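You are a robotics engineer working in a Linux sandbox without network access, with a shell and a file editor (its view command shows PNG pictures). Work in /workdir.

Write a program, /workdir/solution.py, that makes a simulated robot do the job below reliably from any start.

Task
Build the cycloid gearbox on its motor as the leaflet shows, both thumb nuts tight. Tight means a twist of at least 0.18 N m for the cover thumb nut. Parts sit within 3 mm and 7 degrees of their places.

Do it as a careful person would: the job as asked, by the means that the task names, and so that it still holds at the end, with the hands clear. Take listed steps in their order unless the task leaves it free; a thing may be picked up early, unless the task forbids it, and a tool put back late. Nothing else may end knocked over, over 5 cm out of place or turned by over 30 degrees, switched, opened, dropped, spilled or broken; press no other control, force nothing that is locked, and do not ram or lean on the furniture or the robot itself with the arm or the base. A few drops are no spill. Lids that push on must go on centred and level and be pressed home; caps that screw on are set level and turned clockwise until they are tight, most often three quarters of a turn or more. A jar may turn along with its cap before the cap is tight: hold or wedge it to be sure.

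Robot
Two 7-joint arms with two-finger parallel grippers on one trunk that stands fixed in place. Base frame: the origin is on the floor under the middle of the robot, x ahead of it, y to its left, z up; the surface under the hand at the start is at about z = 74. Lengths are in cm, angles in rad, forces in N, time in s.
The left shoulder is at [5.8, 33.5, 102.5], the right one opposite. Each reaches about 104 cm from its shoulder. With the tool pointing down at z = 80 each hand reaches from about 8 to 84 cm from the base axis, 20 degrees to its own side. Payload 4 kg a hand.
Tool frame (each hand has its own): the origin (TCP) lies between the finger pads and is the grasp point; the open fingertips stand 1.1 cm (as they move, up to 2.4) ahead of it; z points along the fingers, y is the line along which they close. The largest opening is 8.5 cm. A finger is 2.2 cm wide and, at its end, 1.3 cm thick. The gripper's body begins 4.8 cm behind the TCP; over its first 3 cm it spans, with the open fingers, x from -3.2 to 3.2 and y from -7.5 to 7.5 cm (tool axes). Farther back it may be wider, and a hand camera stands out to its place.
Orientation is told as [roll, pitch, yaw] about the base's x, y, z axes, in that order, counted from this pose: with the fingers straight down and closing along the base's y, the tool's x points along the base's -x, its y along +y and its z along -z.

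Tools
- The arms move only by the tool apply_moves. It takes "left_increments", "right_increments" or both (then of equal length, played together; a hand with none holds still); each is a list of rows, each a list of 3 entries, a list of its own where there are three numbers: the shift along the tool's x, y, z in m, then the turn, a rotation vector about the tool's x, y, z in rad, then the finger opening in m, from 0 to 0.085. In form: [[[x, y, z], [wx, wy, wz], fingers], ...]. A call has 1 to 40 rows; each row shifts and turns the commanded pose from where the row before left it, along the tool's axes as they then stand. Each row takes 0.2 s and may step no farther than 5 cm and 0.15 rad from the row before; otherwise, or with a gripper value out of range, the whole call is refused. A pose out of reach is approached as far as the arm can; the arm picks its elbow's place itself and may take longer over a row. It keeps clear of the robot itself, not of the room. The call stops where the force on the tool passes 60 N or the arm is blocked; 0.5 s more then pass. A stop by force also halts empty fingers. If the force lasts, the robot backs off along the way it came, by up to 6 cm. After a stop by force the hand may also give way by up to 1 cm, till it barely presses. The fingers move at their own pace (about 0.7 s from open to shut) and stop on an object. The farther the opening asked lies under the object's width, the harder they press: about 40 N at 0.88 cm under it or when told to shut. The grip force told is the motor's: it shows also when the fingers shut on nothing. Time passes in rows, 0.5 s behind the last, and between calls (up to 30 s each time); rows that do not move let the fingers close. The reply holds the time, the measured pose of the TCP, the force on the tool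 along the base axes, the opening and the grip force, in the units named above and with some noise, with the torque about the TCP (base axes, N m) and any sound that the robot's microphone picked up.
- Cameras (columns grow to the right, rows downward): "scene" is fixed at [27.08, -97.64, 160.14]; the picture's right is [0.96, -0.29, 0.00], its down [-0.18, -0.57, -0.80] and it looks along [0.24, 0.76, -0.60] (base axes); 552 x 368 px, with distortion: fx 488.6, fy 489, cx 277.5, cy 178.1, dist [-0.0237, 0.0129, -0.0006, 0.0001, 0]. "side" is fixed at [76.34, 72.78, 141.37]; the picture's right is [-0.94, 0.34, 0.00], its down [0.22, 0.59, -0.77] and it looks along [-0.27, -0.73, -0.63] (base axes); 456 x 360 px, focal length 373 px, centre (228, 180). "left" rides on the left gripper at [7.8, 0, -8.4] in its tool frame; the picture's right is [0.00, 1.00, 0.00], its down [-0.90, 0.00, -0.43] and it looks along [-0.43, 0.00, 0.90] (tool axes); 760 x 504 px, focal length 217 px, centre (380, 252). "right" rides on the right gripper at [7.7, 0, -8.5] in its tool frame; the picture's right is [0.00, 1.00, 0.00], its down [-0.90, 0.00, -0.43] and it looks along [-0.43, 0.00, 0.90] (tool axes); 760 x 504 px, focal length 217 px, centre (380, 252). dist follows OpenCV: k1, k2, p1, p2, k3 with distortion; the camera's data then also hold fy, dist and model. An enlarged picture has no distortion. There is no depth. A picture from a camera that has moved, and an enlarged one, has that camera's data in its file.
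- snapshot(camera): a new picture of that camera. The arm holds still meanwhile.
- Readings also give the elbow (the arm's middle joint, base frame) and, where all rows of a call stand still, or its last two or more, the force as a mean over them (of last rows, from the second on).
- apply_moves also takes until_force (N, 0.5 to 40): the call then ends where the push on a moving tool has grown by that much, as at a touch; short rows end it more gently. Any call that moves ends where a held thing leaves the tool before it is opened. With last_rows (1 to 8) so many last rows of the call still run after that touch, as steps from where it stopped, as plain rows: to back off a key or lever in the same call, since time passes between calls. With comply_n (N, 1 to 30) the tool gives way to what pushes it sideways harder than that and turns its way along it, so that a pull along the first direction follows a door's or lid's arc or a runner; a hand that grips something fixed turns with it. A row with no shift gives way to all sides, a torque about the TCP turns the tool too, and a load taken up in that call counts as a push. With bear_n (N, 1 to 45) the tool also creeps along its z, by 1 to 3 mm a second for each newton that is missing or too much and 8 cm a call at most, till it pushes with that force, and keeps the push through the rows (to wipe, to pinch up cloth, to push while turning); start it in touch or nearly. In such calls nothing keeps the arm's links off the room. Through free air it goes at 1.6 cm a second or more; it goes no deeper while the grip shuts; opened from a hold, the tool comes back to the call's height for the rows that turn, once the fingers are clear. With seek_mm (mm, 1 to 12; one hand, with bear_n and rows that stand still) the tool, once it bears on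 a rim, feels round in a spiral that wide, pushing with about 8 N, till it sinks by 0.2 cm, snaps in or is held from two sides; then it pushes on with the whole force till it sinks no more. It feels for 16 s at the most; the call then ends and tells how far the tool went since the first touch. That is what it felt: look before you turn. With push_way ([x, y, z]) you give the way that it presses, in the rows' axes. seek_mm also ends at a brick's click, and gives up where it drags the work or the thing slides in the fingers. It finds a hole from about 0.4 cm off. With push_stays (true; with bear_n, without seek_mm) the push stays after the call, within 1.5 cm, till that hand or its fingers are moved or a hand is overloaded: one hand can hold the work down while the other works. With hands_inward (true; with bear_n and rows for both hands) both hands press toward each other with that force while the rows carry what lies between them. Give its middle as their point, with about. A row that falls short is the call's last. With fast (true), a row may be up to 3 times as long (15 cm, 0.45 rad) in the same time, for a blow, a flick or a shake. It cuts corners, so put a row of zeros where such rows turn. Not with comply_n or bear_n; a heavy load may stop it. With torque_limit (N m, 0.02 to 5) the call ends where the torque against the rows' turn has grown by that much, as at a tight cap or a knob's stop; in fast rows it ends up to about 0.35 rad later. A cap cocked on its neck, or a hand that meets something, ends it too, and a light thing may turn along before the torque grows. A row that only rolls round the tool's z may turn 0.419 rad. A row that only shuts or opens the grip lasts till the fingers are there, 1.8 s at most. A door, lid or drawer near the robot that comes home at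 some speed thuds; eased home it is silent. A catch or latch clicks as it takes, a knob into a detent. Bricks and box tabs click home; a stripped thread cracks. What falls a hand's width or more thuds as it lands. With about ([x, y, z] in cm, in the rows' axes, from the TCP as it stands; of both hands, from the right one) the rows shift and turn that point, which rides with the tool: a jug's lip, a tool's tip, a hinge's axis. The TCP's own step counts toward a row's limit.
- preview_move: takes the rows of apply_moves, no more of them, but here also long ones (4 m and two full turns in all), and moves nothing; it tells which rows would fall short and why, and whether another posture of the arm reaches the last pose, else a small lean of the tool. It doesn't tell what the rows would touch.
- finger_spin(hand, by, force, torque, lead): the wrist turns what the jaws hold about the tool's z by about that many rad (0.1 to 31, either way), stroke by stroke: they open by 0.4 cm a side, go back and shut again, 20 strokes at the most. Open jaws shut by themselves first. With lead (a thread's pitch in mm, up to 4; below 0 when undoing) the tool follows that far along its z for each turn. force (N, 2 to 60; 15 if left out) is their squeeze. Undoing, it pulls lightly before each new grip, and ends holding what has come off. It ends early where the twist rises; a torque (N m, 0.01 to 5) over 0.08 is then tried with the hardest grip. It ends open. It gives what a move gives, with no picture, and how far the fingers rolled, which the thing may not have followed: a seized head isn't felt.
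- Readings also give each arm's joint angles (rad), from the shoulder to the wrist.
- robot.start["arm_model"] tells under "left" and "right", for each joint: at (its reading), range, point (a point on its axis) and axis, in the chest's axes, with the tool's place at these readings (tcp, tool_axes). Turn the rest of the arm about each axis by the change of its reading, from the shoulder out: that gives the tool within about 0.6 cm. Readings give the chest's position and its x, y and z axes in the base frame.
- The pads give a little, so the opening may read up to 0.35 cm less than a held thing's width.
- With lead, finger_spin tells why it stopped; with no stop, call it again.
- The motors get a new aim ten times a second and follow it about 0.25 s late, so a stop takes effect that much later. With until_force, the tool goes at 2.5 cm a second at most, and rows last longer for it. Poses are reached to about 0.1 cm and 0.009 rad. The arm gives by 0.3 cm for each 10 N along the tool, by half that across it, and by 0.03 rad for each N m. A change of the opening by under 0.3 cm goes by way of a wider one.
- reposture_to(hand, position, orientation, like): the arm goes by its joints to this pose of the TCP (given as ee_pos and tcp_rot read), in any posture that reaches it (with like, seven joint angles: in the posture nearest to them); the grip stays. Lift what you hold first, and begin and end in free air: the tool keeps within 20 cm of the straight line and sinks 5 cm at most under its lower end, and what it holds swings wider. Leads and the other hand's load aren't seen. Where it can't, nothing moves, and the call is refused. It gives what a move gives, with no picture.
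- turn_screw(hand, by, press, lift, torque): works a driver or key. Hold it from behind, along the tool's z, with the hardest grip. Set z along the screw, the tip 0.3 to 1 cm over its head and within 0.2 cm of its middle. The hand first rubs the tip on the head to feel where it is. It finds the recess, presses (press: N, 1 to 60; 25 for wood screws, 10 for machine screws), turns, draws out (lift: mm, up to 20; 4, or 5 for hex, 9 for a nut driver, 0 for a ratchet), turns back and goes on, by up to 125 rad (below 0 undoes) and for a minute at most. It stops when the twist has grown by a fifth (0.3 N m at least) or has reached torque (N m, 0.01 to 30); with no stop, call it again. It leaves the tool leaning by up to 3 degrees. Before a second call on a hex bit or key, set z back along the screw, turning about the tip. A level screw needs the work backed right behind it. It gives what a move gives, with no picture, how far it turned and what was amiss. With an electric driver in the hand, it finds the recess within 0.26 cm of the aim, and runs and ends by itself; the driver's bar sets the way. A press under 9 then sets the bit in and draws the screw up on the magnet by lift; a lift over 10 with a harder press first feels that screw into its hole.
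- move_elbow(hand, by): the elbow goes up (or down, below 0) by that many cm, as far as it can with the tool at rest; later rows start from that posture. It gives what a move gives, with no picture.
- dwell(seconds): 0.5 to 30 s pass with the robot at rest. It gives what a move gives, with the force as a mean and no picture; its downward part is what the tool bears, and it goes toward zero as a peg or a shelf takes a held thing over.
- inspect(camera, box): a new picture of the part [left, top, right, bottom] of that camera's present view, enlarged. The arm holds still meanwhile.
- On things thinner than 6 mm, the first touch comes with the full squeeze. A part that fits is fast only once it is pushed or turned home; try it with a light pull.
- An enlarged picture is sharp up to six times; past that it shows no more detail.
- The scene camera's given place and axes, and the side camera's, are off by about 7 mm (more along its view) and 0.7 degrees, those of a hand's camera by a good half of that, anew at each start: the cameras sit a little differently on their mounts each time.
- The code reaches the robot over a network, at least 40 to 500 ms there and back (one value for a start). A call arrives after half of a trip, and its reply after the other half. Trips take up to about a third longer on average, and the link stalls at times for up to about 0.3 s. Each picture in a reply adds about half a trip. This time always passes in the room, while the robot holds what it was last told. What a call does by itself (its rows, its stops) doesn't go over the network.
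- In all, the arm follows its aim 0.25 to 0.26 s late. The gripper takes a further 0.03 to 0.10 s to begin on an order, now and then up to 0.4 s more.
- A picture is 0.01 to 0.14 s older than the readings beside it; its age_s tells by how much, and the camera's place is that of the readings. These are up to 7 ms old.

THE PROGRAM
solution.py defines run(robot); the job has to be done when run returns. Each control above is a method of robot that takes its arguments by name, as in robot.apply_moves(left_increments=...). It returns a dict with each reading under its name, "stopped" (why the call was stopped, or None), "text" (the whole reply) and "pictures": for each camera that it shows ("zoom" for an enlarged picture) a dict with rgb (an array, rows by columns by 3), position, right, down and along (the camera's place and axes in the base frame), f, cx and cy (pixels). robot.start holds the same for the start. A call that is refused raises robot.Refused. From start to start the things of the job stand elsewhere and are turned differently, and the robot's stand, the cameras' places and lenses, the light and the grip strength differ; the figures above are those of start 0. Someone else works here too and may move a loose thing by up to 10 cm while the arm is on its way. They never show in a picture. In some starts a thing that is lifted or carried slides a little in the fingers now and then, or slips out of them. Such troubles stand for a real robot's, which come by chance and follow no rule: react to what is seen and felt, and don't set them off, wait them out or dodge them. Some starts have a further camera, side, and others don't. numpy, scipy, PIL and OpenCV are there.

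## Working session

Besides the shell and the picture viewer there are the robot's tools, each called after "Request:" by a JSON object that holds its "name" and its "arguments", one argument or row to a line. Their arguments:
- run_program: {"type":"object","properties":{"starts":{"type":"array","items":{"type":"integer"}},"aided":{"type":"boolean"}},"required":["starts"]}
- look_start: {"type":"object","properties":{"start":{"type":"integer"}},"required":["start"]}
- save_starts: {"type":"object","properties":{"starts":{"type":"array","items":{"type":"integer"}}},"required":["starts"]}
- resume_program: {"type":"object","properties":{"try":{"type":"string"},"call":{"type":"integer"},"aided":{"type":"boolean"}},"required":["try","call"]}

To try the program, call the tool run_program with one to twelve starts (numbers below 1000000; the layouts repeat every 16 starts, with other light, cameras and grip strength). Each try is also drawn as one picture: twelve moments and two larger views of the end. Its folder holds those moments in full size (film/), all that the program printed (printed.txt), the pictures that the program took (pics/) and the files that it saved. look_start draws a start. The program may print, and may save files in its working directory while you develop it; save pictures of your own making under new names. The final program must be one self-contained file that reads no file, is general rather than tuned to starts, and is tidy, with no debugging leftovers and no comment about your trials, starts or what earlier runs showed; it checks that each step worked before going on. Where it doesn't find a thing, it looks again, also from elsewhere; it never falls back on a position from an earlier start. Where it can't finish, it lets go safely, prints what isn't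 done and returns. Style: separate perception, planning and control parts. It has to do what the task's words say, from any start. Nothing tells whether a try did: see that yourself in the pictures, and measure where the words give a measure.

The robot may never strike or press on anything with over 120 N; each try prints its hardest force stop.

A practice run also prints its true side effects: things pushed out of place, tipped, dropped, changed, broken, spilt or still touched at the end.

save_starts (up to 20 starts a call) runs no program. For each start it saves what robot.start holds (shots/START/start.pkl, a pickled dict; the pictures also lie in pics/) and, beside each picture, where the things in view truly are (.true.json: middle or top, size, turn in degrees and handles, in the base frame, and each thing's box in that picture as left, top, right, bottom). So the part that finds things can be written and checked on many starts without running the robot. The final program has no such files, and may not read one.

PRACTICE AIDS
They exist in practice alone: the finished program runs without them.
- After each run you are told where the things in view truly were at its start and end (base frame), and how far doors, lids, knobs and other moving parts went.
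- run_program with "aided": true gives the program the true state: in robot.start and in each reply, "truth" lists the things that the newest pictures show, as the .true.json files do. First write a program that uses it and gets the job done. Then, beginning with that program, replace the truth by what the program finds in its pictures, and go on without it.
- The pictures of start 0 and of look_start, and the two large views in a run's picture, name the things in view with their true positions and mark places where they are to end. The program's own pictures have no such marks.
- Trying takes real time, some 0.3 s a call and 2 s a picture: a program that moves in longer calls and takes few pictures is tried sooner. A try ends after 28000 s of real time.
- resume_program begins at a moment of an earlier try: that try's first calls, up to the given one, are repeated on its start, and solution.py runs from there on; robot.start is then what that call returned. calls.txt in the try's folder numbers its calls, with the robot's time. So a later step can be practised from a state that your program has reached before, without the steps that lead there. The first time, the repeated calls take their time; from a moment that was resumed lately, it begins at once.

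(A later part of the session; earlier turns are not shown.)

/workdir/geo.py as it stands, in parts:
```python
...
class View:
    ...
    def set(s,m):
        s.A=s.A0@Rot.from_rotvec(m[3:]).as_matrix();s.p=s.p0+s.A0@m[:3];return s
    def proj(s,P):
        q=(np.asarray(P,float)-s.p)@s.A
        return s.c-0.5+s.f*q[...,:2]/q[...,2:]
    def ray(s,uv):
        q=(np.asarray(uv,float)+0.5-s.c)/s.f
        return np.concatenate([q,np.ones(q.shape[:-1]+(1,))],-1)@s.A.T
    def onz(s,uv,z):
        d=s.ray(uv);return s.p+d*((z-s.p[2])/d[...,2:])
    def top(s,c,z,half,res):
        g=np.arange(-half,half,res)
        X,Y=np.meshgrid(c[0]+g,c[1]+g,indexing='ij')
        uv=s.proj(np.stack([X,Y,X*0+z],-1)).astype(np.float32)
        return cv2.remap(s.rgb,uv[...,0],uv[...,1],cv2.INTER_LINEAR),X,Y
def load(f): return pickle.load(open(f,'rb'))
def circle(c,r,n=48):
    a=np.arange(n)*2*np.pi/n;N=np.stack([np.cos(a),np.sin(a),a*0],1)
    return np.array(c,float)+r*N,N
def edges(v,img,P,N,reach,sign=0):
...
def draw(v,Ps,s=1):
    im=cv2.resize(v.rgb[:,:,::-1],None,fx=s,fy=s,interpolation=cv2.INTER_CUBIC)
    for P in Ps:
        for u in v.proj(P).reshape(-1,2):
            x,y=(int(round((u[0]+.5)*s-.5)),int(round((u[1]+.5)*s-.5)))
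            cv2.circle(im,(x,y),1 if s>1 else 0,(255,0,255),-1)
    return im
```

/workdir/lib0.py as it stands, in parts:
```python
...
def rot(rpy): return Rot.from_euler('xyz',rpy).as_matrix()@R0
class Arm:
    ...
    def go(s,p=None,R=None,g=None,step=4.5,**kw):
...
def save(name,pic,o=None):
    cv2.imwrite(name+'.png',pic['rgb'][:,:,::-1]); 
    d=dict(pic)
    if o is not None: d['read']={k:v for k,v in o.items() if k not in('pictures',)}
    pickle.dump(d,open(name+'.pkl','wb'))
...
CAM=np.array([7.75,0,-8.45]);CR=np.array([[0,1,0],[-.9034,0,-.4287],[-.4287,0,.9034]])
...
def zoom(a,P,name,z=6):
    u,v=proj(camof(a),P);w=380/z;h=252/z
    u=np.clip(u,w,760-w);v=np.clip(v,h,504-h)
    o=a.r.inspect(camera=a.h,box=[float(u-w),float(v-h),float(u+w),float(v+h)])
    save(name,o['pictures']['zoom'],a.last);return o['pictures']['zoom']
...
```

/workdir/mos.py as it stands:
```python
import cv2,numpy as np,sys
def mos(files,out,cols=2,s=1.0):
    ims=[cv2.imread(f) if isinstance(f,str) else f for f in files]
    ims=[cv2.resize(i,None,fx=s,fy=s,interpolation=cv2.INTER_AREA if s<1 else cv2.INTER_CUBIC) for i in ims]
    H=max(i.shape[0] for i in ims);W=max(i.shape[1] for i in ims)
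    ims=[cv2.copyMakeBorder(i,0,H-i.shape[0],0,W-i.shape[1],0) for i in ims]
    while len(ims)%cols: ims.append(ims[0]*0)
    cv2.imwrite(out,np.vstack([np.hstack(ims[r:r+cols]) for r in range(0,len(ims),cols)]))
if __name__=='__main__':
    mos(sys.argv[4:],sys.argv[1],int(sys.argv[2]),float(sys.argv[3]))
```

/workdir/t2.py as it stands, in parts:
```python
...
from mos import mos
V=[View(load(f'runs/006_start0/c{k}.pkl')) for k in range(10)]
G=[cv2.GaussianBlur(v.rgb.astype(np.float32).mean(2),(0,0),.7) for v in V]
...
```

```bash
cd /workdir; cat > t3.py <<'EOF'
from geo import *
from mos import mos
np.set_printoptions(suppress=True,precision=3)
cal=np.load('cal0.npy');m=cal[6:]
def L(n,r='005'): return View(load(f'runs/{r}_start0/{n}.pkl'),m)
def tri(obs):
    A=[];b=[]
    for v,uv in obs:
        d=v.ray(uv);d/=np.linalg.norm(d);M=np.eye(3)-np.outer(d,d);A.append(M);b.append(M@v.p)
    x=np.linalg.lstsq(np.vstack(A),np.concatenate(b),rcond=None)[0];return x,[ (v.proj(x)-uv).round(1).tolist() for v,uv in obs]
if __name__=='__main__':
    h=[L('h%d'%i) for i in range(5)]
    print('shaft tip',tri([(h[0],[417,179]),(h[1],[457,93]),(h[3],[438,235]),(h[4],[481,223])]))
    print('stud tip',tri([(h[0],[195,168]),(h[3],[84,295])]))
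    print('stud tip2',h[0].onz([649,168],85.5))
    print('post top',tri([(h[0],[212,175]),(h[3],[112,252])]))
    y=[L('yellow%d'%i) for i in range(2)]
    print('mark',tri([(y[0],[394,284]),(y[1],[387,297])]))
    y=[L('orange%d'%i) for i in range(2)]
    print('orange hole',tri([(y[0],[400,149]),(y[1],[392,210])]))
    y=[L('cover%d'%i) for i in range(2)]
    print('cover hole',tri([(y[0],[210/.9,135/.9]),(y[1],[237/.9,167/.9])]),tri([(y[0],[467/.9,293/.9]),(y[1],[440/.9,276/.9])]),tri([(y[0],[350/.9,231/.9]),(y[1],[346/.9,237/.9])]))
    ims=[]
    for n,c,z,half in [('yellow0',[71.2,-3.4],75.2,1.6),('green0',[44.6,-10.2],75.2,1.6),('bear0',[64.2,-19.1],75,2),('orange0',[55.8,7.6],75,3.2),('cover0',[76.2,-24.8],74.6,8),('h1',cal[:2],83,1)]:
        im,X,Y=L(n).top(c,z,half,half/250);im=im[:,:,::-1].copy()
        st=.5 if half<4 else 1
        for g in np.arange(-8,8,st):
            k=int(round(250+g*250/half))
            for g2 in np.arange(-8,8,st): cv2.drawMarker(im,(k,int(round(250+g2*250/half))),(255,0,255),cv2.MARKER_CROSS,5 if g or g2 else 15)
        ims.append(im)
    mos(ims,'v/a.png',3)
EOF
python3 t3.py
```

```text
shaft tip (array([58.246, -5.952, 83.111]), [[-0.3, 0.0], [0.9, -0.0], [0.2, -0.2], [-0.6, 0.3]])
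stud tip (array([ 58.252, -12.356,  85.455]), [[-0.1, -0.0], [0.2, -0.0]])
stud tip2 [58.229  0.405 85.5  ]
post top (array([ 58.238, -12.349,  83.885]), [[-0.2, -0.0], [0.3, 0.0]])
mark (array([71.353, -3.424, 75.268]), [[1.3, 0.1], [-1.0, -0.1]])
orange hole (array([53.63 ,  7.516, 75.113]), [[1.9, 0.2], [-1.4, -0.2]])
cover hole (array([ 72.462, -29.994,  74.879]), [[0.3, -0.0], [-0.2, 0.0]]) (array([ 79.341, -19.457,  75.002]), [[0.4, 0.1], [-0.3, -0.1]]) (array([ 76.002, -24.702,  75.739]), [[0.6, 0.1], [-0.5, -0.1]])
```

View /workdir/v/a.png

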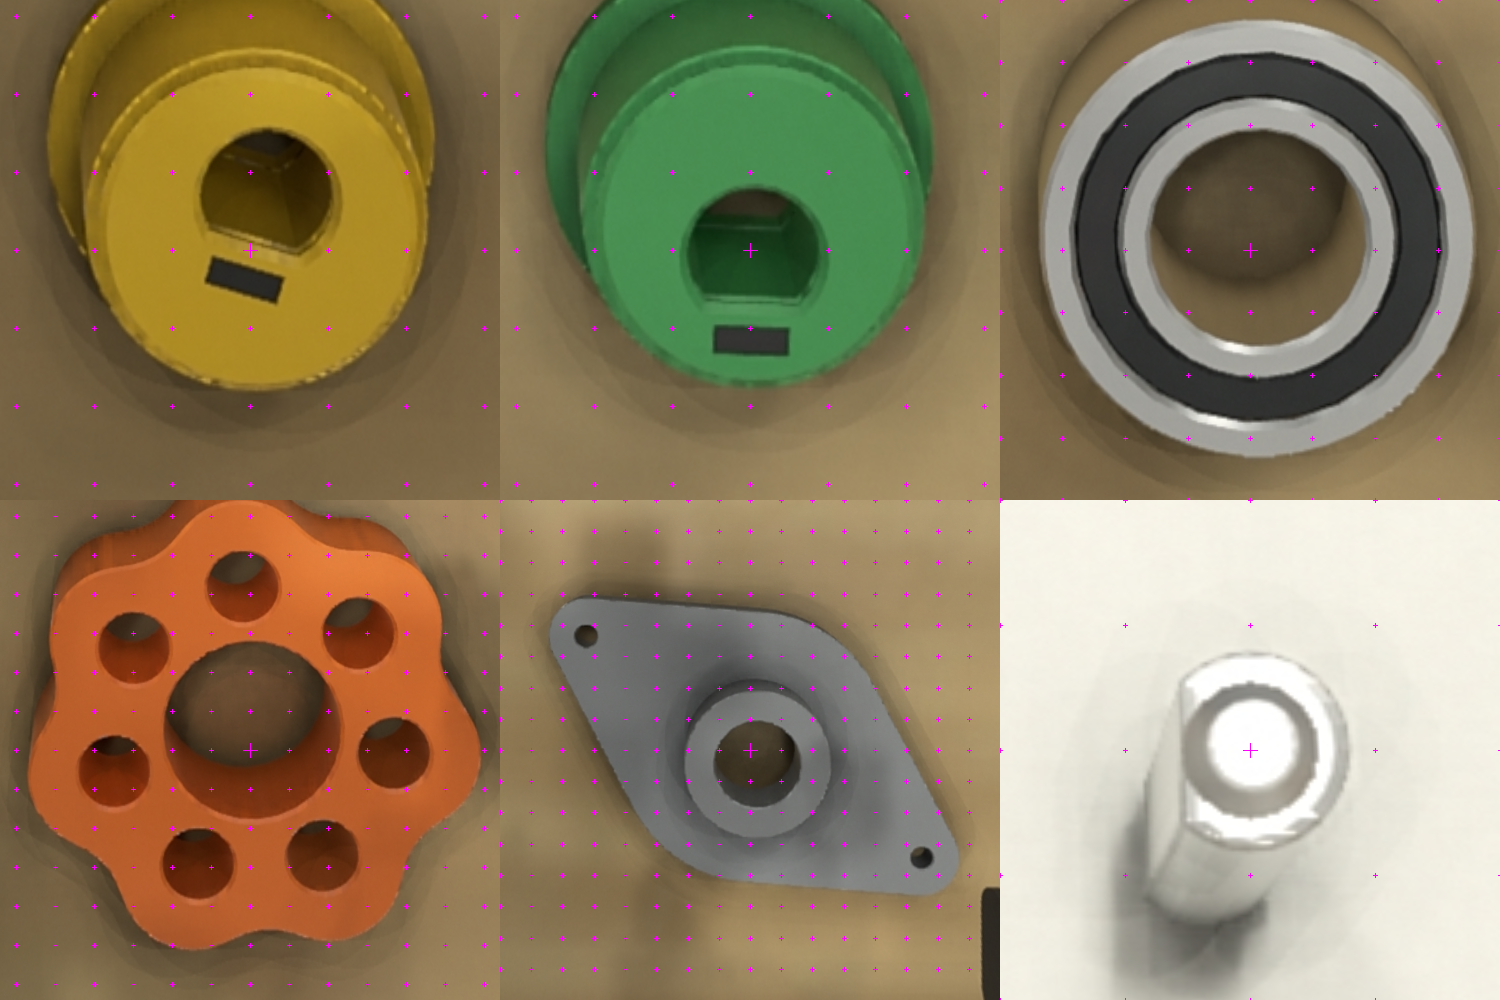

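```bash
cd /workdir; cat > t4.py <<'EOF'
from t3 import *
from lib0 import rot
ims=[]
for g in [0,2,6]:
    v=L('f%d'%g,'006');o=v.pic['read'];p=np.array(o['right_ee_pos']);R=rot(o['right_tcp_rot'])
    print((v.p0-p)@R,(v.p-p)@R,R.T@v.A0)
    w=o['right_opening']/2
    P=[[x,y,z] for y in(-w,w) for x in(-1.1,1.1) for z in np.arange(-2,2.51,.5)]
    im=draw(v,[p+np.array(P)@R.T],3)
    ims.append(im[380:1000,650:1650] if g==6 else im[380:1000,890:1390])
mos([np.hstack(ims[:2]),ims[2]],'v/a.png',1)
EOF
python3 t4.py
```

```text
[ 7.796  0.043 -8.43 ] [ 7.416 -0.144 -7.848] [[-0.    -0.903 -0.429]
 [ 1.    -0.     0.   ]
 [-0.001 -0.429  0.903]]
[ 7.796  0.043 -8.43 ] [ 7.416 -0.144 -7.848] [[-0.    -0.903 -0.429]
 [ 1.    -0.     0.   ]
 [-0.001 -0.429  0.903]]
[ 7.794  0.043 -8.439] [ 7.414 -0.144 -7.857] [[-0.    -0.903 -0.429]
 [ 1.    -0.     0.   ]
 [-0.001 -0.429  0.903]]
```

View /workdir/v/a.png

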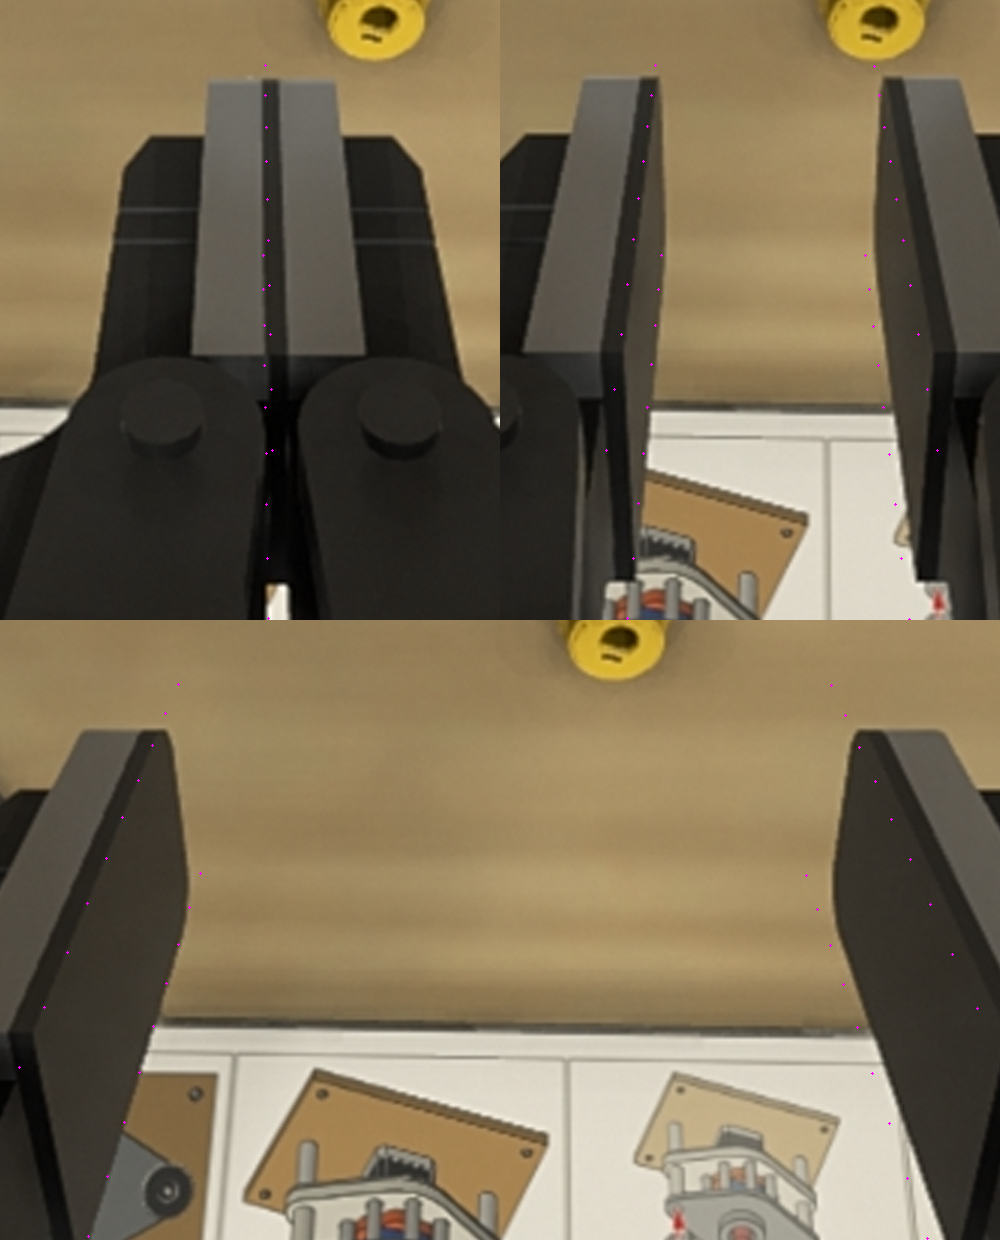

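```bash
cd /workdir; cat lib0.py > solution.py; cat >> solution.py <<'EOF'
def err(a,o,tag=''):
    p=np.array(o[a.h+'_ee_pos']);R=rot(o[a.h+'_tcp_rot'])
    print(tag,o['clock'],o['stopped'],np.round(p-a.p,2),np.round(Rot.from_matrix(R@a.R.T).as_rotvec(),3),o[a.h+'_joint angles'])
def run(robot):
    a=Arm(robot,'right');b=Arm(robot,'left')
    b.go([40,45,108])
    H=np.array([58.3,-6,80.2])
    a.go([56,-10,105])
    for k,(yaw,pitch,roll,h,dx,dy) in enumerate([(0,0,0,32,-.4,0),(0,0,0,18,-.2,0),(0,0,0,20,0,0),(0,0,0,20,-.4,.5),(0,0,0,20,-.4,-.5),(0,-.5,0,22,-.2,0),(0,0,.5,22,-.2,0),(0,0,-.5,22,-.2,0),(-1.5,0,0,18,-.3,0),(-1.5,0,0,30,-.3,0),(-3,0,0,18,-.3,0),(-3,0,0,30,-.3,0),(-3,0,0,20,-.3,.5),(-3,0.5,0,20,-.2,0),(-4.4,0,0,20,-.2,0)]):
        R=rot([0,0,yaw])@Rot.from_euler('yx',[pitch,roll]).as_matrix()
        d=R@np.array([dx,dy,1]);d/=np.linalg.norm(d)
        p=H-d*h-R@CAM
        err(a,a.go(p,R),'go')
        a.last=o=robot.dwell(seconds=.5)
        zoom(a,H,'c%d'%k,h/8)
    a.go([58,-6,92],rot([0,0,-2]));a.go([58,-6,92],rot([0,0,0]))
    a.go([50,-15,90])
    for i in range(16):
        err(a,a.go(a.p+[0.03,0,0]),'x+')
    for i in range(16):
        err(a,a.go(a.p+[-0.03,0,0]),'x-')
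    for i in range(8):
        err(a,a.go(a.p),'zero')
    for i in range(12):
        err(a,a.go(a.p+[0,0,-0.3]),'z-')
EOF
```

```text
(no output)
```

Request:
{"name": "run_program", "arguments": {
  "starts": [0]
}}

```text
start 0: the program ran to its end; ended at 127 s after 102 calls; force stops 0; side effects: none; picture: runs/007_start0/film.png
truly, at the start (base frame, cm): yellow cam middle [71.2, -3.4, 74.6], turned -17.0 degrees; orange lobed disc middle [55.8, 7.6, 74.5], turned -151.0 degrees; green cam middle [44.6, -10.2, 74.6], turned -2.0 degrees; blue lobed disc middle [49.3, 23.2, 74.5], turned -172.0 degrees; ring roller middle [46.0, -24.9, 76.9], turned -71.0 degrees; ring roller middle [47.3, -28.9, 76.9], turned -71.0 degrees; ring roller middle [48.6, -32.9, 76.9], turned -71.0 degrees; ring roller middle [50.0, -36.9, 76.9], turned -71.0 degrees; ring roller middle [50.7, -23.3, 76.9], turned -71.0 degrees; ring roller middle [52.0, -27.3, 76.9], turned -71.0 degrees; ring roller middle [53.4, -31.3, 76.9], turned -71.0 degrees; ring roller middle [54.7, -35.3, 76.9], turned -71.0 degrees; output flange middle [59.8, 38.6, 76.9], turned 89.0 degrees; ball bearing middle [64.2, -19.1, 74.5], turned -109.0 degrees; gearbox cover middle [76.2, -24.8, 74.9], turned 56.0 degrees; cover thumb nut middle [55.9, 21.9, 74.7], turned 172.0 degrees
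truly, at the end (base frame, cm): yellow cam middle [71.2, -3.4, 74.6], turned -17.0 degrees; orange lobed disc middle [55.8, 7.6, 74.5], turned -151.0 degrees; green cam middle [44.6, -10.2, 74.6], turned -2.0 degrees; blue lobed disc middle [49.3, 23.2, 74.5], turned -172.0 degrees; ring roller middle [46.0, -24.9, 76.9], turned -71.0 degrees; ring roller middle [47.3, -28.9, 76.9], turned -71.0 degrees; ring roller middle [48.6, -32.9, 76.9], turned -71.0 degrees; ring roller middle [50.0, -36.9, 76.9], turned -71.0 degrees; ring roller middle [50.7, -23.3, 76.9], turned -71.0 degrees; ring roller middle [52.0, -27.3, 76.9], turned -71.0 degrees; ring roller middle [53.4, -31.3, 76.9], turned -71.0 degrees; ring roller middle [54.7, -35.3, 76.9], turned -71.0 degrees; output flange middle [59.8, 38.6, 76.9], turned 89.0 degrees; ball bearing middle [64.2, -19.1, 74.5], turned -109.0 degrees; gearbox cover middle [76.2, -24.8, 74.9], turned 56.0 degrees; cover thumb nut middle [55.9, 21.9, 74.7], turned 172.0 degrees
]
x- 104.6 None [-0.27 -0.63 -0.68] [ 0.033 -0.038  0.008] [-0.145, 0.66, -0.81, 1.686, 0.55, 0.986, 2.299]
x- 105.6 None [-0.23 -0.62 -0.68] [ 0.033 -0.038  0.008] [-0.145, 0.66, -0.81, 1.686, 0.55, 0.986, 2.299]
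x- 106.6 None [-0.21 -0.62 -0.77] [ 0.033 -0.037  0.008] [-0.145, 0.661, -0.81, 1.688, 0.552, 0.983, 2.297]
zero 107.6 None [-0.2  -0.62 -0.77] [ 0.033 -0.038  0.008] [-0.145, 0.661, -0.81, 1.688, 0.552, 0.983, 2.297]
zero 108.6 None [-0.21 -0.62 -0.77] [ 0.033 -0.038  0.008] [-0.145, 0.661, -0.81, 1.688, 0.552, 0.983, 2.297]
zero 109.6 None [-0.2  -0.62 -0.77] [ 0.033 -0.038  0.008] [-0.145, 0.661, -0.81, 1.688, 0.552, 0.983, 2.297]
zero 110.6 None [-0.21 -0.62 -0.77] [ 0.033 -0.038  0.008] [-0.145, 0.661, -0.81, 1.688, 0.552, 0.983, 2.297]
zero 111.6 None [-0.2  -0.62 -0.77] [ 0.033 -0.038  0.008] [-0.145, 0.661, -0.81, 1.688, 0.552, 0.983, 2.297]
zero 112.6 None [-0.21 -0.62 -0.77] [ 0.033 -0.038  0.008] [-0.145, 0.661, -0.81, 1.688, 0.552, 0.983, 2.297]
zero 113.6 None [-0.2  -0.62 -0.77] [ 0.033 -0.038  0.008] [-0.145, 0.661, -0.81, 1.688, 0.552, 0.983, 2.297]
zero 114.6 None [-0.21 -0.62 -0.77] [ 0.033 -0.038  0.008] [-0.145, 0.661, -0.81, 1.688, 0.552, 0.983, 2.297]
z- 115.6 None [-0.19 -0.63 -0.67] [ 0.033 -0.036  0.008] [-0.143, 0.663, -0.806, 1.689, 0.553, 0.977, 2.295]
z- 116.7 None [-0.16 -0.6  -0.74] [ 0.033 -0.039  0.006] [-0.14, 0.668, -0.803, 1.693, 0.559, 0.97, 2.29]
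z- 117.7 None [-0.18 -0.59 -0.76] [ 0.033 -0.037  0.008] [-0.138, 0.674, -0.799, 1.698, 0.564, 0.963, 2.286]
z- 118.7 None [-0.19 -0.59 -0.66] [ 0.033 -0.037  0.008] [-0.136, 0.677, -0.796, 1.7, 0.565, 0.958, 2.285]
z- 119.7 None [-0.17 -0.57 -0.7 ] [ 0.033 -0.037  0.008] [-0.133, 0.681, -0.792, 1.703, 0.571, 0.949, 2.281]
z- 120.8 None [-0.12 -0.55 -0.72] [ 0.033 -0.037  0.008] [-0.131, 0.686, -0.789, 1.707, 0.576, 0.942, 2.278]
z- 121.8 None [-0.21 -0.53 -0.74] [ 0.033 -0.037  0.008] [-0.127, 0.689, -0.785, 1.712, 0.579, 0.934, 2.272]
z- 122.8 None [-0.17 -0.49 -0.68] [ 0.033 -0.038  0.008] [-0.124, 0.695, -0.782, 1.714, 0.585, 0.929, 2.269]
z- 123.8 None [-0.15 -0.4  -0.72] [ 0.033 -0.037  0.008] [-0.12, 0.7, -0.778, 1.716, 0.588, 0.922, 2.264]
z- 124.9 None [-0.1  -0.4  -0.78] [ 0.033 -0.038  0.008] [-0.117, 0.705, -0.773, 1.719, 0.593, 0.913, 2.26]
z- 125.9 None [-0.1  -0.4  -0.73] [ 0.033 -0.038  0.008] [-0.115, 0.709, -0.77, 1.723, 0.597, 0.908, 2.257]
z- 126.9 None [-0.11 -0.4  -0.76] [ 0.033 -0.037  0.008] [-0.113, 0.714, -0.766, 1.726, 0.602, 0.901, 2.253]
```

```bash
cd /workdir; head -42 runs/007_start0/printed.txt | cut -c1-170
```

```text
go 5.1 None [ 0.   -0.08  0.08] [-0.002 -0.002 -0.002] [0.112, 0.759, -0.901, 1.084, 0.572, 1.534, 2.262]
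go 9.3 None [ 0.02 -0.07  0.24] [ 0.002 -0.002  0.   ] [0.148, 1.005, -0.81, 0.953, 0.67, 1.403, 2.351]
go 12.2 None [-0.06 -0.19  0.01] [0.002 0.002 0.001] [0.199, 1.065, -0.794, 0.709, 0.672, 1.541, 2.461]
go 16.2 None [ 0.1  -0.05 -0.16] [0. 0. 0.] [-0.073, 0.906, -0.855, 1.274, 0.675, 1.251, 2.351]
go 20.3 None [ 0.08 -0.   -0.03] [ 0.002 -0.002  0.   ] [0.316, 1.045, -0.791, 0.888, 0.672, 1.414, 2.234]
go 24.7 None [-0.04  0.04 -0.1 ] [-0.002  0.001 -0.004] [0.216, 0.571, -0.677, 1.756, 1.04, 0.81, 1.679]
go 29.2 None [-0.54 -0.5   0.1 ] [ 0.038 -0.038  0.01 ] [0.686, 1.299, -0.518, 0.124, 0.904, 2.0, 2.513]
go 33.9 None [-0.35 -0.55 -0.39] [ 0.036 -0.035  0.008] [-0.44, 1.014, -1.129, 1.365, 0.456, 0.983, 2.639]
go 39.0 None [-0.25 -0.49 -0.34] [ 0.038 -0.035  0.012] [0.192, 0.773, -0.428, 1.306, 0.316, 1.079, 1.007]
go 42.4 None [-0.83 -1.02 -0.12] [ 0.038 -0.037  0.01 ] [0.258, 0.691, -0.449, 1.065, 0.274, 1.391, 1.002]
go 47.2 None [-0.23 -0.53 -0.29] [ 0.034 -0.037  0.01 ] [0.433, 0.698, -0.075, 1.377, 0.042, 1.019, -0.36]
go 50.4 None [-0.89 -0.85 -0.23] [ 0.038 -0.038  0.01 ] [0.419, 0.663, -0.073, 1.054, 0.031, 1.374, -0.332]
go 53.8 None [-0.34 -0.37 -0.15] [ 0.034 -0.038  0.009] [0.588, 0.771, -0.066, 1.223, 0.047, 1.096, -0.504]
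go 57.6 None [-0.27 -0.58 -0.56] [ 0.034 -0.037  0.007] [0.983, 0.464, 0.419, 2.124, 0.449, 0.103, -0.944]
go 62.5 None [-0.35 -0.54 -0.01] [ 0.035 -0.04   0.01 ] [0.674, 0.738, 0.286, 1.222, -0.223, 1.159, -1.627]
x+ 75.1 None [-0.33 -0.35 -0.65] [ 0.033 -0.037  0.008] [-0.14, 0.66, -0.81, 1.686, 0.55, 0.986, 2.293]
x+ 76.1 None [-0.28 -0.51 -0.65] [ 0.033 -0.038  0.008] [-0.141, 0.66, -0.81, 1.684, 0.55, 0.986, 2.297]
x+ 77.1 None [-0.23 -0.54 -0.64] [ 0.033 -0.038  0.008] [-0.143, 0.661, -0.81, 1.682, 0.55, 0.988, 2.299]
x+ 78.2 None [-0.27 -0.53 -0.65] [ 0.033 -0.037  0.008] [-0.143, 0.661, -0.81, 1.682, 0.55, 0.988, 2.299]
x+ 79.2 None [-0.3  -0.52 -0.76] [ 0.033 -0.037  0.008] [-0.141, 0.663, -0.808, 1.684, 0.552, 0.984, 2.297]
x+ 80.2 None [-0.22 -0.54 -0.73] [ 0.033 -0.038  0.008] [-0.141, 0.663, -0.808, 1.681, 0.552, 0.986, 2.299]
x+ 81.2 None [-0.26 -0.53 -0.74] [ 0.033 -0.038  0.008] [-0.141, 0.663, -0.808, 1.681, 0.552, 0.986, 2.299]
x+ 82.2 None [-0.29 -0.53 -0.74] [ 0.033 -0.038  0.008] [-0.141, 0.663, -0.808, 1.681, 0.552, 0.986, 2.299]
x+ 83.2 None [-0.32 -0.55 -0.66] [ 0.033 -0.038  0.008] [-0.143, 0.661, -0.81, 1.679, 0.55, 0.988, 2.299]
x+ 84.2 None [-0.24 -0.56 -0.64] [ 0.033 -0.038  0.008] [-0.143, 0.663, -0.808, 1.677, 0.55, 0.99, 2.302]
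x+ 85.2 None [-0.29 -0.56 -0.64] [ 0.033 -0.038  0.008] [-0.143, 0.663, -0.808, 1.677, 0.55, 0.99, 2.3]
x+ 86.2 None [-0.32 -0.55 -0.64] [ 0.033 -0.038  0.008] [-0.143, 0.663, -0.808, 1.677, 0.55, 0.99, 2.3]
x+ 87.3 None [-0.35 -0.55 -0.64] [ 0.033 -0.038  0.008] [-0.143, 0.663, -0.808, 1.677, 0.55, 0.99, 2.3]
x+ 88.3 None [-0.26 -0.61 -0.62] [ 0.033 -0.038  0.008] [-0.143, 0.665, -0.808, 1.674, 0.552, 0.991, 2.304]
x+ 89.3 None [-0.31 -0.61 -0.63] [ 0.033 -0.038  0.008] [-0.143, 0.665, -0.808, 1.674, 0.552, 0.991, 2.302]
x+ 90.3 None [-0.33 -0.61 -0.63] [ 0.033 -0.038  0.008] [-0.143, 0.665, -0.808, 1.674, 0.552, 0.991, 2.302]
x- 91.3 None [-0.3  -0.6  -0.63] [ 0.033 -0.038  0.008] [-0.143, 0.665, -0.808, 1.674, 0.552, 0.991, 2.302]
x- 92.3 None [-0.27 -0.6  -0.63] [ 0.033 -0.038  0.008] [-0.143, 0.665, -0.808, 1.674, 0.552, 0.991, 2.302]
x- 93.3 None [-0.24 -0.61 -0.63] [ 0.033 -0.038  0.008] [-0.143, 0.665, -0.808, 1.674, 0.552, 0.991, 2.302]
x- 94.4 None [-0.21 -0.61 -0.63] [ 0.033 -0.038  0.008] [-0.143, 0.665, -0.808, 1.674, 0.552, 0.991, 2.302]
x- 95.4 None [-0.3  -0.6  -0.67] [ 0.033 -0.038  0.008] [-0.143, 0.663, -0.808, 1.677, 0.552, 0.99, 2.3]
x- 96.4 None [-0.27 -0.6  -0.67] [ 0.033 -0.038  0.008] [-0.143, 0.663, -0.808, 1.677, 0.552, 0.99, 2.3]
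x- 97.4 None [-0.24 -0.61 -0.76] [ 0.033 -0.037  0.008] [-0.143, 0.665, -0.808, 1.679, 0.552, 0.988, 2.3]
x- 98.4 None [-0.21 -0.6  -0.77] [ 0.033 -0.038  0.008] [-0.143, 0.665, -0.808, 1.679, 0.552, 0.986, 2.3]
x- 99.5 None [-0.3  -0.56 -0.75] [ 0.033 -0.038  0.008] [-0.143, 0.663, -0.808, 1.682, 0.552, 0.986, 2.299]
x- 100.5 None [-0.26 -0.56 -0.76] [ 0.033 -0.038  0.008] [-0.143, 0.663, -0.808, 1.682, 0.552, 0.986, 2.299]
x- 101.5 None [-0.34 -0.55 -0.66] [ 0.033 -0.038  0.008] [-0.143, 0.66, -0.81, 1.684, 0.55, 0.986, 2.297]
```

```bash
cd /workdir; cat > t5.py <<'EOF'
from geo import *
np.set_printoptions(suppress=True,precision=4,linewidth=150)
cal=np.load('cal0.npy')
V=[View(load(f'runs/006_start0/c{k}.pkl'),cal[6:]) for k in range(10)]+[View(load(f'runs/007_start0/c{k}.pkl'),cal[6:]) for k in range(15)]
G=[cv2.GaussianBlur(v.rgb.astype(np.float32).mean(2),(0,0),.7) for v in V]
def model(x):
    cx,cy,z,yaw,Rr,r=x[:6]
    o=[circle([cx+Rr*np.cos(yaw+k*np.pi/4),cy+Rr*np.sin(yaw+k*np.pi/4),z],r,24) for k in range(8)]
    return np.vstack([a for a,b in o]),np.vstack([b for a,b in o])
E=[]
for v,g in zip(V,G):
    x=cal[:6].copy()
    for reach in [8,4,2]:
        P,N=model(x);q,n,w=edges(v,g,P,N,reach,1)
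        x=least_squares(lambda y:np.r_[((v.proj(model(y)[0])-q)*n).sum(1),100*(y[2]-80.15)],x,loss='cauchy',f_scale=.5).x
    E.append((q,n));v.f0=v.f
for mode in ['rigid','f']:
    def res(x):
        P=model(x)[0]
        for v in V: v.f=v.f0*(1+x[12]*(mode=='f'))
        return np.concatenate([((v.set(x[6:12]).proj(P)-q)*n).sum(1) for v,(q,n) in zip(V,E)])
    r=least_squares(res,np.r_[cal,0],loss='cauchy',f_scale=.5);print(r.x,r.cost);res(r.x)
    if mode=='rigid': np.save('cal1.npy',r.x[:12])
    for i,(v,(q,n)) in enumerate(zip(V,E)):
        y=least_squares(lambda y:((v.proj(model(np.r_[y,r.x[4:6]])[0])-q)*n).sum(1),r.x[:4],loss='cauchy',f_scale=.5);
        y2=least_squares(lambda y:((v.proj(model(np.r_[y,r.x[2:6]])[0])-q)*n).sum(1),r.x[:2],loss='cauchy',f_scale=.5);
        if mode=='rigid':print(i,(y.x-r.x[:4]).round(3),(y2.x-r.x[:2]).round(3),np.median(abs(y.fun)).round(2),v.p.round(0))
EOF
python3 t5.py
```

```text
[58.2574 -5.9602 80.1361 -0.0002  3.299   0.5293 -0.1913  0.1158  0.7586  0.     -0.0008  0.0007  0.    ] 250.45700149127833
0 [-0.017  0.009 -0.005  0.   ] [-0.018  0.009] 0.17 [ 54.  -6. 104.]
1 [-0.014 -0.021  0.015 -0.   ] [-0.014 -0.021] 0.19 [ 59.  -6. 103.]
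2 [ 0.003  0.007  0.013 -0.   ] [0.012 0.007] 0.19 [45. -6. 98.]
3 [ 0.007 -0.007  0.006  0.001] [ 0.009 -0.008] 0.13 [ 52.  -3. 101.]
4 [ 0.014  0.019  0.02  -0.   ] [0.017 0.016] 0.18 [ 56.  -2. 102.]
5 [ 0.002  0.006  0.064 -0.001] [0.004 0.004] 0.22 [ 58.  -5. 102.]
6 [0.022 0.011 0.044 0.001] [0.01  0.008] 0.19 [ 64.  -4. 102.]
7 [ 0.015  0.008 -0.008  0.   ] [0.017 0.01 ] 0.14 [ 62.  -2. 102.]
8 [ 0.008  0.005 -0.001 -0.   ] [0.008 0.005] 0.15 [46. -3. 98.]
9 [ 0.011  0.003 -0.021  0.   ] [0.004 0.002] 0.15 [51. -6. 98.]
10 [-0.011  0.014  0.014 -0.   ] [-0.005  0.014] 0.15 [ 47.  -6. 109.]
11 [ 0.002 -0.004 -0.021 -0.   ] [-0.002 -0.004] 0.16 [55. -6. 97.]
12 [-0.007 -0.002 -0.025 -0.001] [-0.007 -0.002] 0.18 [ 59.  -6. 100.]
13 [-0.007 -0.019  0.023 -0.   ] [ 0.001 -0.007] 0.16 [ 52. -15.  96.]
14 [ 0.004 -0.015 -0.012  0.001] [ 0.    -0.009] 0.16 [52.  2. 96.]
15 [ 0.026 -0.013 -0.008 -0.   ] [ 0.019 -0.013] 0.18 [45. -6. 97.]
16 [ 0.028  0.01  -0.03   0.   ] [0.021 0.023] 0.15 [54.  3. 99.]
17 [-0.008 -0.    -0.007 -0.   ] [-0.009 -0.005] 0.15 [ 54. -17.  98.]
18 [ 0.006 -0.008 -0.013 -0.001] [ 0.006 -0.005] 0.19 [57. -2. 97.]
19 [-0.009 -0.006 -0.02  -0.   ] [-0.01  -0.001] 0.16 [ 56.   1. 108.]
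20 [ 0.019 -0.014  0.036 -0.001] [ 0.01  -0.013] 0.24 [62. -6. 97.]
21 [-0.019  0.004  0.025  0.   ] [-0.025  0.003] 0.17 [ 65.  -6. 108.]
22 [ 0.002  0.004 -0.002  0.001] [0.002 0.005] 0.2 [61.  3. 97.]
23 [-0.004  0.004 -0.024 -0.   ] [-0.014  0.002] 0.15 [52. -8. 98.]
24 [-0.008 -0.005  0.023 -0.   ] [-0.008  0.   ] 0.23 [ 59. -10.  99.]
[58.2573 -5.9603 80.1363 -0.0002  3.2987  0.5293 -0.1913  0.1176  0.744   0.0001 -0.0008  0.0007  0.0009] 250.3195833994553
```

```bash
cd /workdir; cat > probe.py <<'EOF'
def aim(a,P,eye,yaw,name,z):
    # put camera at eye so that P is near the picture's free part
    d=np.array(P,float)-eye;d/=np.linalg.norm(d)
    Rz=rot([0,0,yaw]);d0=Rz@np.array([-.35,0,.937]);ax=np.cross(d0,d)
    R=Rot.from_rotvec(ax/np.linalg.norm(ax)*np.arccos(d0@d)).as_matrix()@Rz
    a.go([a.p[0],a.p[1],max(a.p[2],95)])
    p=eye-R@CAM
    a.go([p[0],p[1],max(p[2],95)],R);a.go(p,R);a.last=a.r.dwell(seconds=.5);print(name,p,a.last[a.h+'_ee_pos']);zoom(a,P,name,z)
def run(robot):
    a=Arm(robot,'right');b=Arm(robot,'left')
    b.go([40,50,108])
    aim(a,[49.3,23.2,75],np.array([45,14,94.]),0,'blue0',5)
    aim(a,[55.9,21.9,75],np.array([47,14,94.]),0,'nut0',6)
    aim(a,[59.8,38.6,77],np.array([45,14,88.]),0.3,'fl0',6)
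    aim(a,[59.8,38.6,77],np.array([52,14,95.]),0.3,'fl1',6)
    aim(a,[50.3,-30,77],np.array([50,-30,97.]),-.5,'rack0',2.3)
    aim(a,[50.3,-30,77],np.array([36,-34,90.]),-.5,'rack1',2.3)
    aim(a,[58.3,-6,80],np.array([36,-10,86.]),-.1,'hous',2.3)
    aim(a,[76.2,-24.8,75],np.array([60,-24,88.]),-.1,'cov',3)
    a.go([45,-20,100])
    a.go([50,-22,100],rot([1.2,0,0]))
    for k,(yaw,g) in enumerate([(0,8.5),(1.57,8.5),(1.57,2.2),(1.57,1.0)]):
        b.go([50,15,92],rot([0,0,yaw]),g);o=a.last=robot.dwell(seconds=.5);zoom(a,[50,15,100],'g%d'%k,2.6)
EOF
cat lib0.py probe.py > solution.py
```

```text
(no output)
```

Request:
{"name": "run_program", "arguments": {
  "starts": [0]
}}

```text
start 0: the program ran to its end; ended at 88 s after 55 calls; force stops 0; side effects: none; picture: runs/008_start0/film.png
truly, at the start (base frame, cm): yellow cam middle [71.2, -3.4, 74.6], turned -17.0 degrees; orange lobed disc middle [55.8, 7.6, 74.5], turned -151.0 degrees; green cam middle [44.6, -10.2, 74.6], turned -2.0 degrees; blue lobed disc middle [49.3, 23.2, 74.5], turned -172.0 degrees; ring roller middle [46.0, -24.9, 76.9], turned -71.0 degrees; ring roller middle [47.3, -28.9, 76.9], turned -71.0 degrees; ring roller middle [48.6, -32.9, 76.9], turned -71.0 degrees; ring roller middle [50.0, -36.9, 76.9], turned -71.0 degrees; ring roller middle [50.7, -23.3, 76.9], turned -71.0 degrees; ring roller middle [52.0, -27.3, 76.9], turned -71.0 degrees; ring roller middle [53.4, -31.3, 76.9], turned -71.0 degrees; ring roller middle [54.7, -35.3, 76.9], turned -71.0 degrees; output flange middle [59.8, 38.6, 76.9], turned 89.0 degrees; ball bearing middle [64.2, -19.1, 74.5], turned -109.0 degrees; gearbox cover middle [76.2, -24.8, 74.9], turned 56.0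 degrees; cover thumb nut middle [55.9, 21.9, 74.7], turned 172.0 degrees
truly, at the end (base frame, cm): yellow cam middle [71.2, -3.4, 74.6], turned -17.0 degrees; orange lobed disc middle [55.8, 7.6, 74.5], turned -151.0 degrees; green cam middle [44.6, -10.2, 74.6], turned -2.0 degrees; blue lobed disc middle [49.3, 23.2, 74.5], turned -172.0 degrees; ring roller middle [46.0, -24.9, 76.9], turned -71.0 degrees; ring roller middle [47.3, -28.9, 76.9], turned -71.0 degrees; ring roller middle [48.6, -32.9, 76.9], turned -71.0 degrees; ring roller middle [50.0, -36.9, 76.9], turned -71.0 degrees; ring roller middle [50.7, -23.3, 76.9], turned -71.0 degrees; ring roller middle [52.0, -27.3, 76.9], turned -71.0 degrees; ring roller middle [53.4, -31.3, 76.9], turned -71.0 degrees; ring roller middle [54.7, -35.3, 76.9], turned -71.0 degrees; output flange middle [59.8, 38.6, 76.9], turned 89.0 degrees; ball bearing middle [64.2, -19.1, 74.5], turned -109.0 degrees; gearbox cover middle [76.2, -24.8, 74.9], turned 56.0 degrees; cover thumb nut middle [55.9, 21.9, 74.7], turned 172.0 degrees
blue0 [51.30593186 18.65173815 85.62972189] [51.29, 18.65, 85.69]
nut0 [55.12475347 17.6801407  86.79514432] [55.04, 17.73, 86.65]
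fl0 [52.79564688 22.39646409 87.56150196] [52.8, 22.28, 87.56]
fl1 [58.1353817  22.96546015 91.33358273] [58.0, 22.89, 91.42]
rack0 [ 53.94408585 -32.06163605  86.43312517] [53.8, -32.11, 86.58]
rack1 [ 46.56310134 -33.8032201   85.54498399] [46.75, -33.94, 85.54]
hous [47.33140478 -8.8803738  87.34562363] [47.35, -8.93, 87.26]
cov [ 70.95789563 -24.72464913  84.70388002] [71.01, -24.82, 84.94]
```

```bash
cd /workdir; R=runs/008_start0;python3 mos.py v/a.png 2 0.9 $R/{blue0,nut0,fl0,fl1,rack0,rack1,hous,cov}.png; python3 mos.py v/b.png 2 0.9 $R/g?.png
```

```text
(no output)
```

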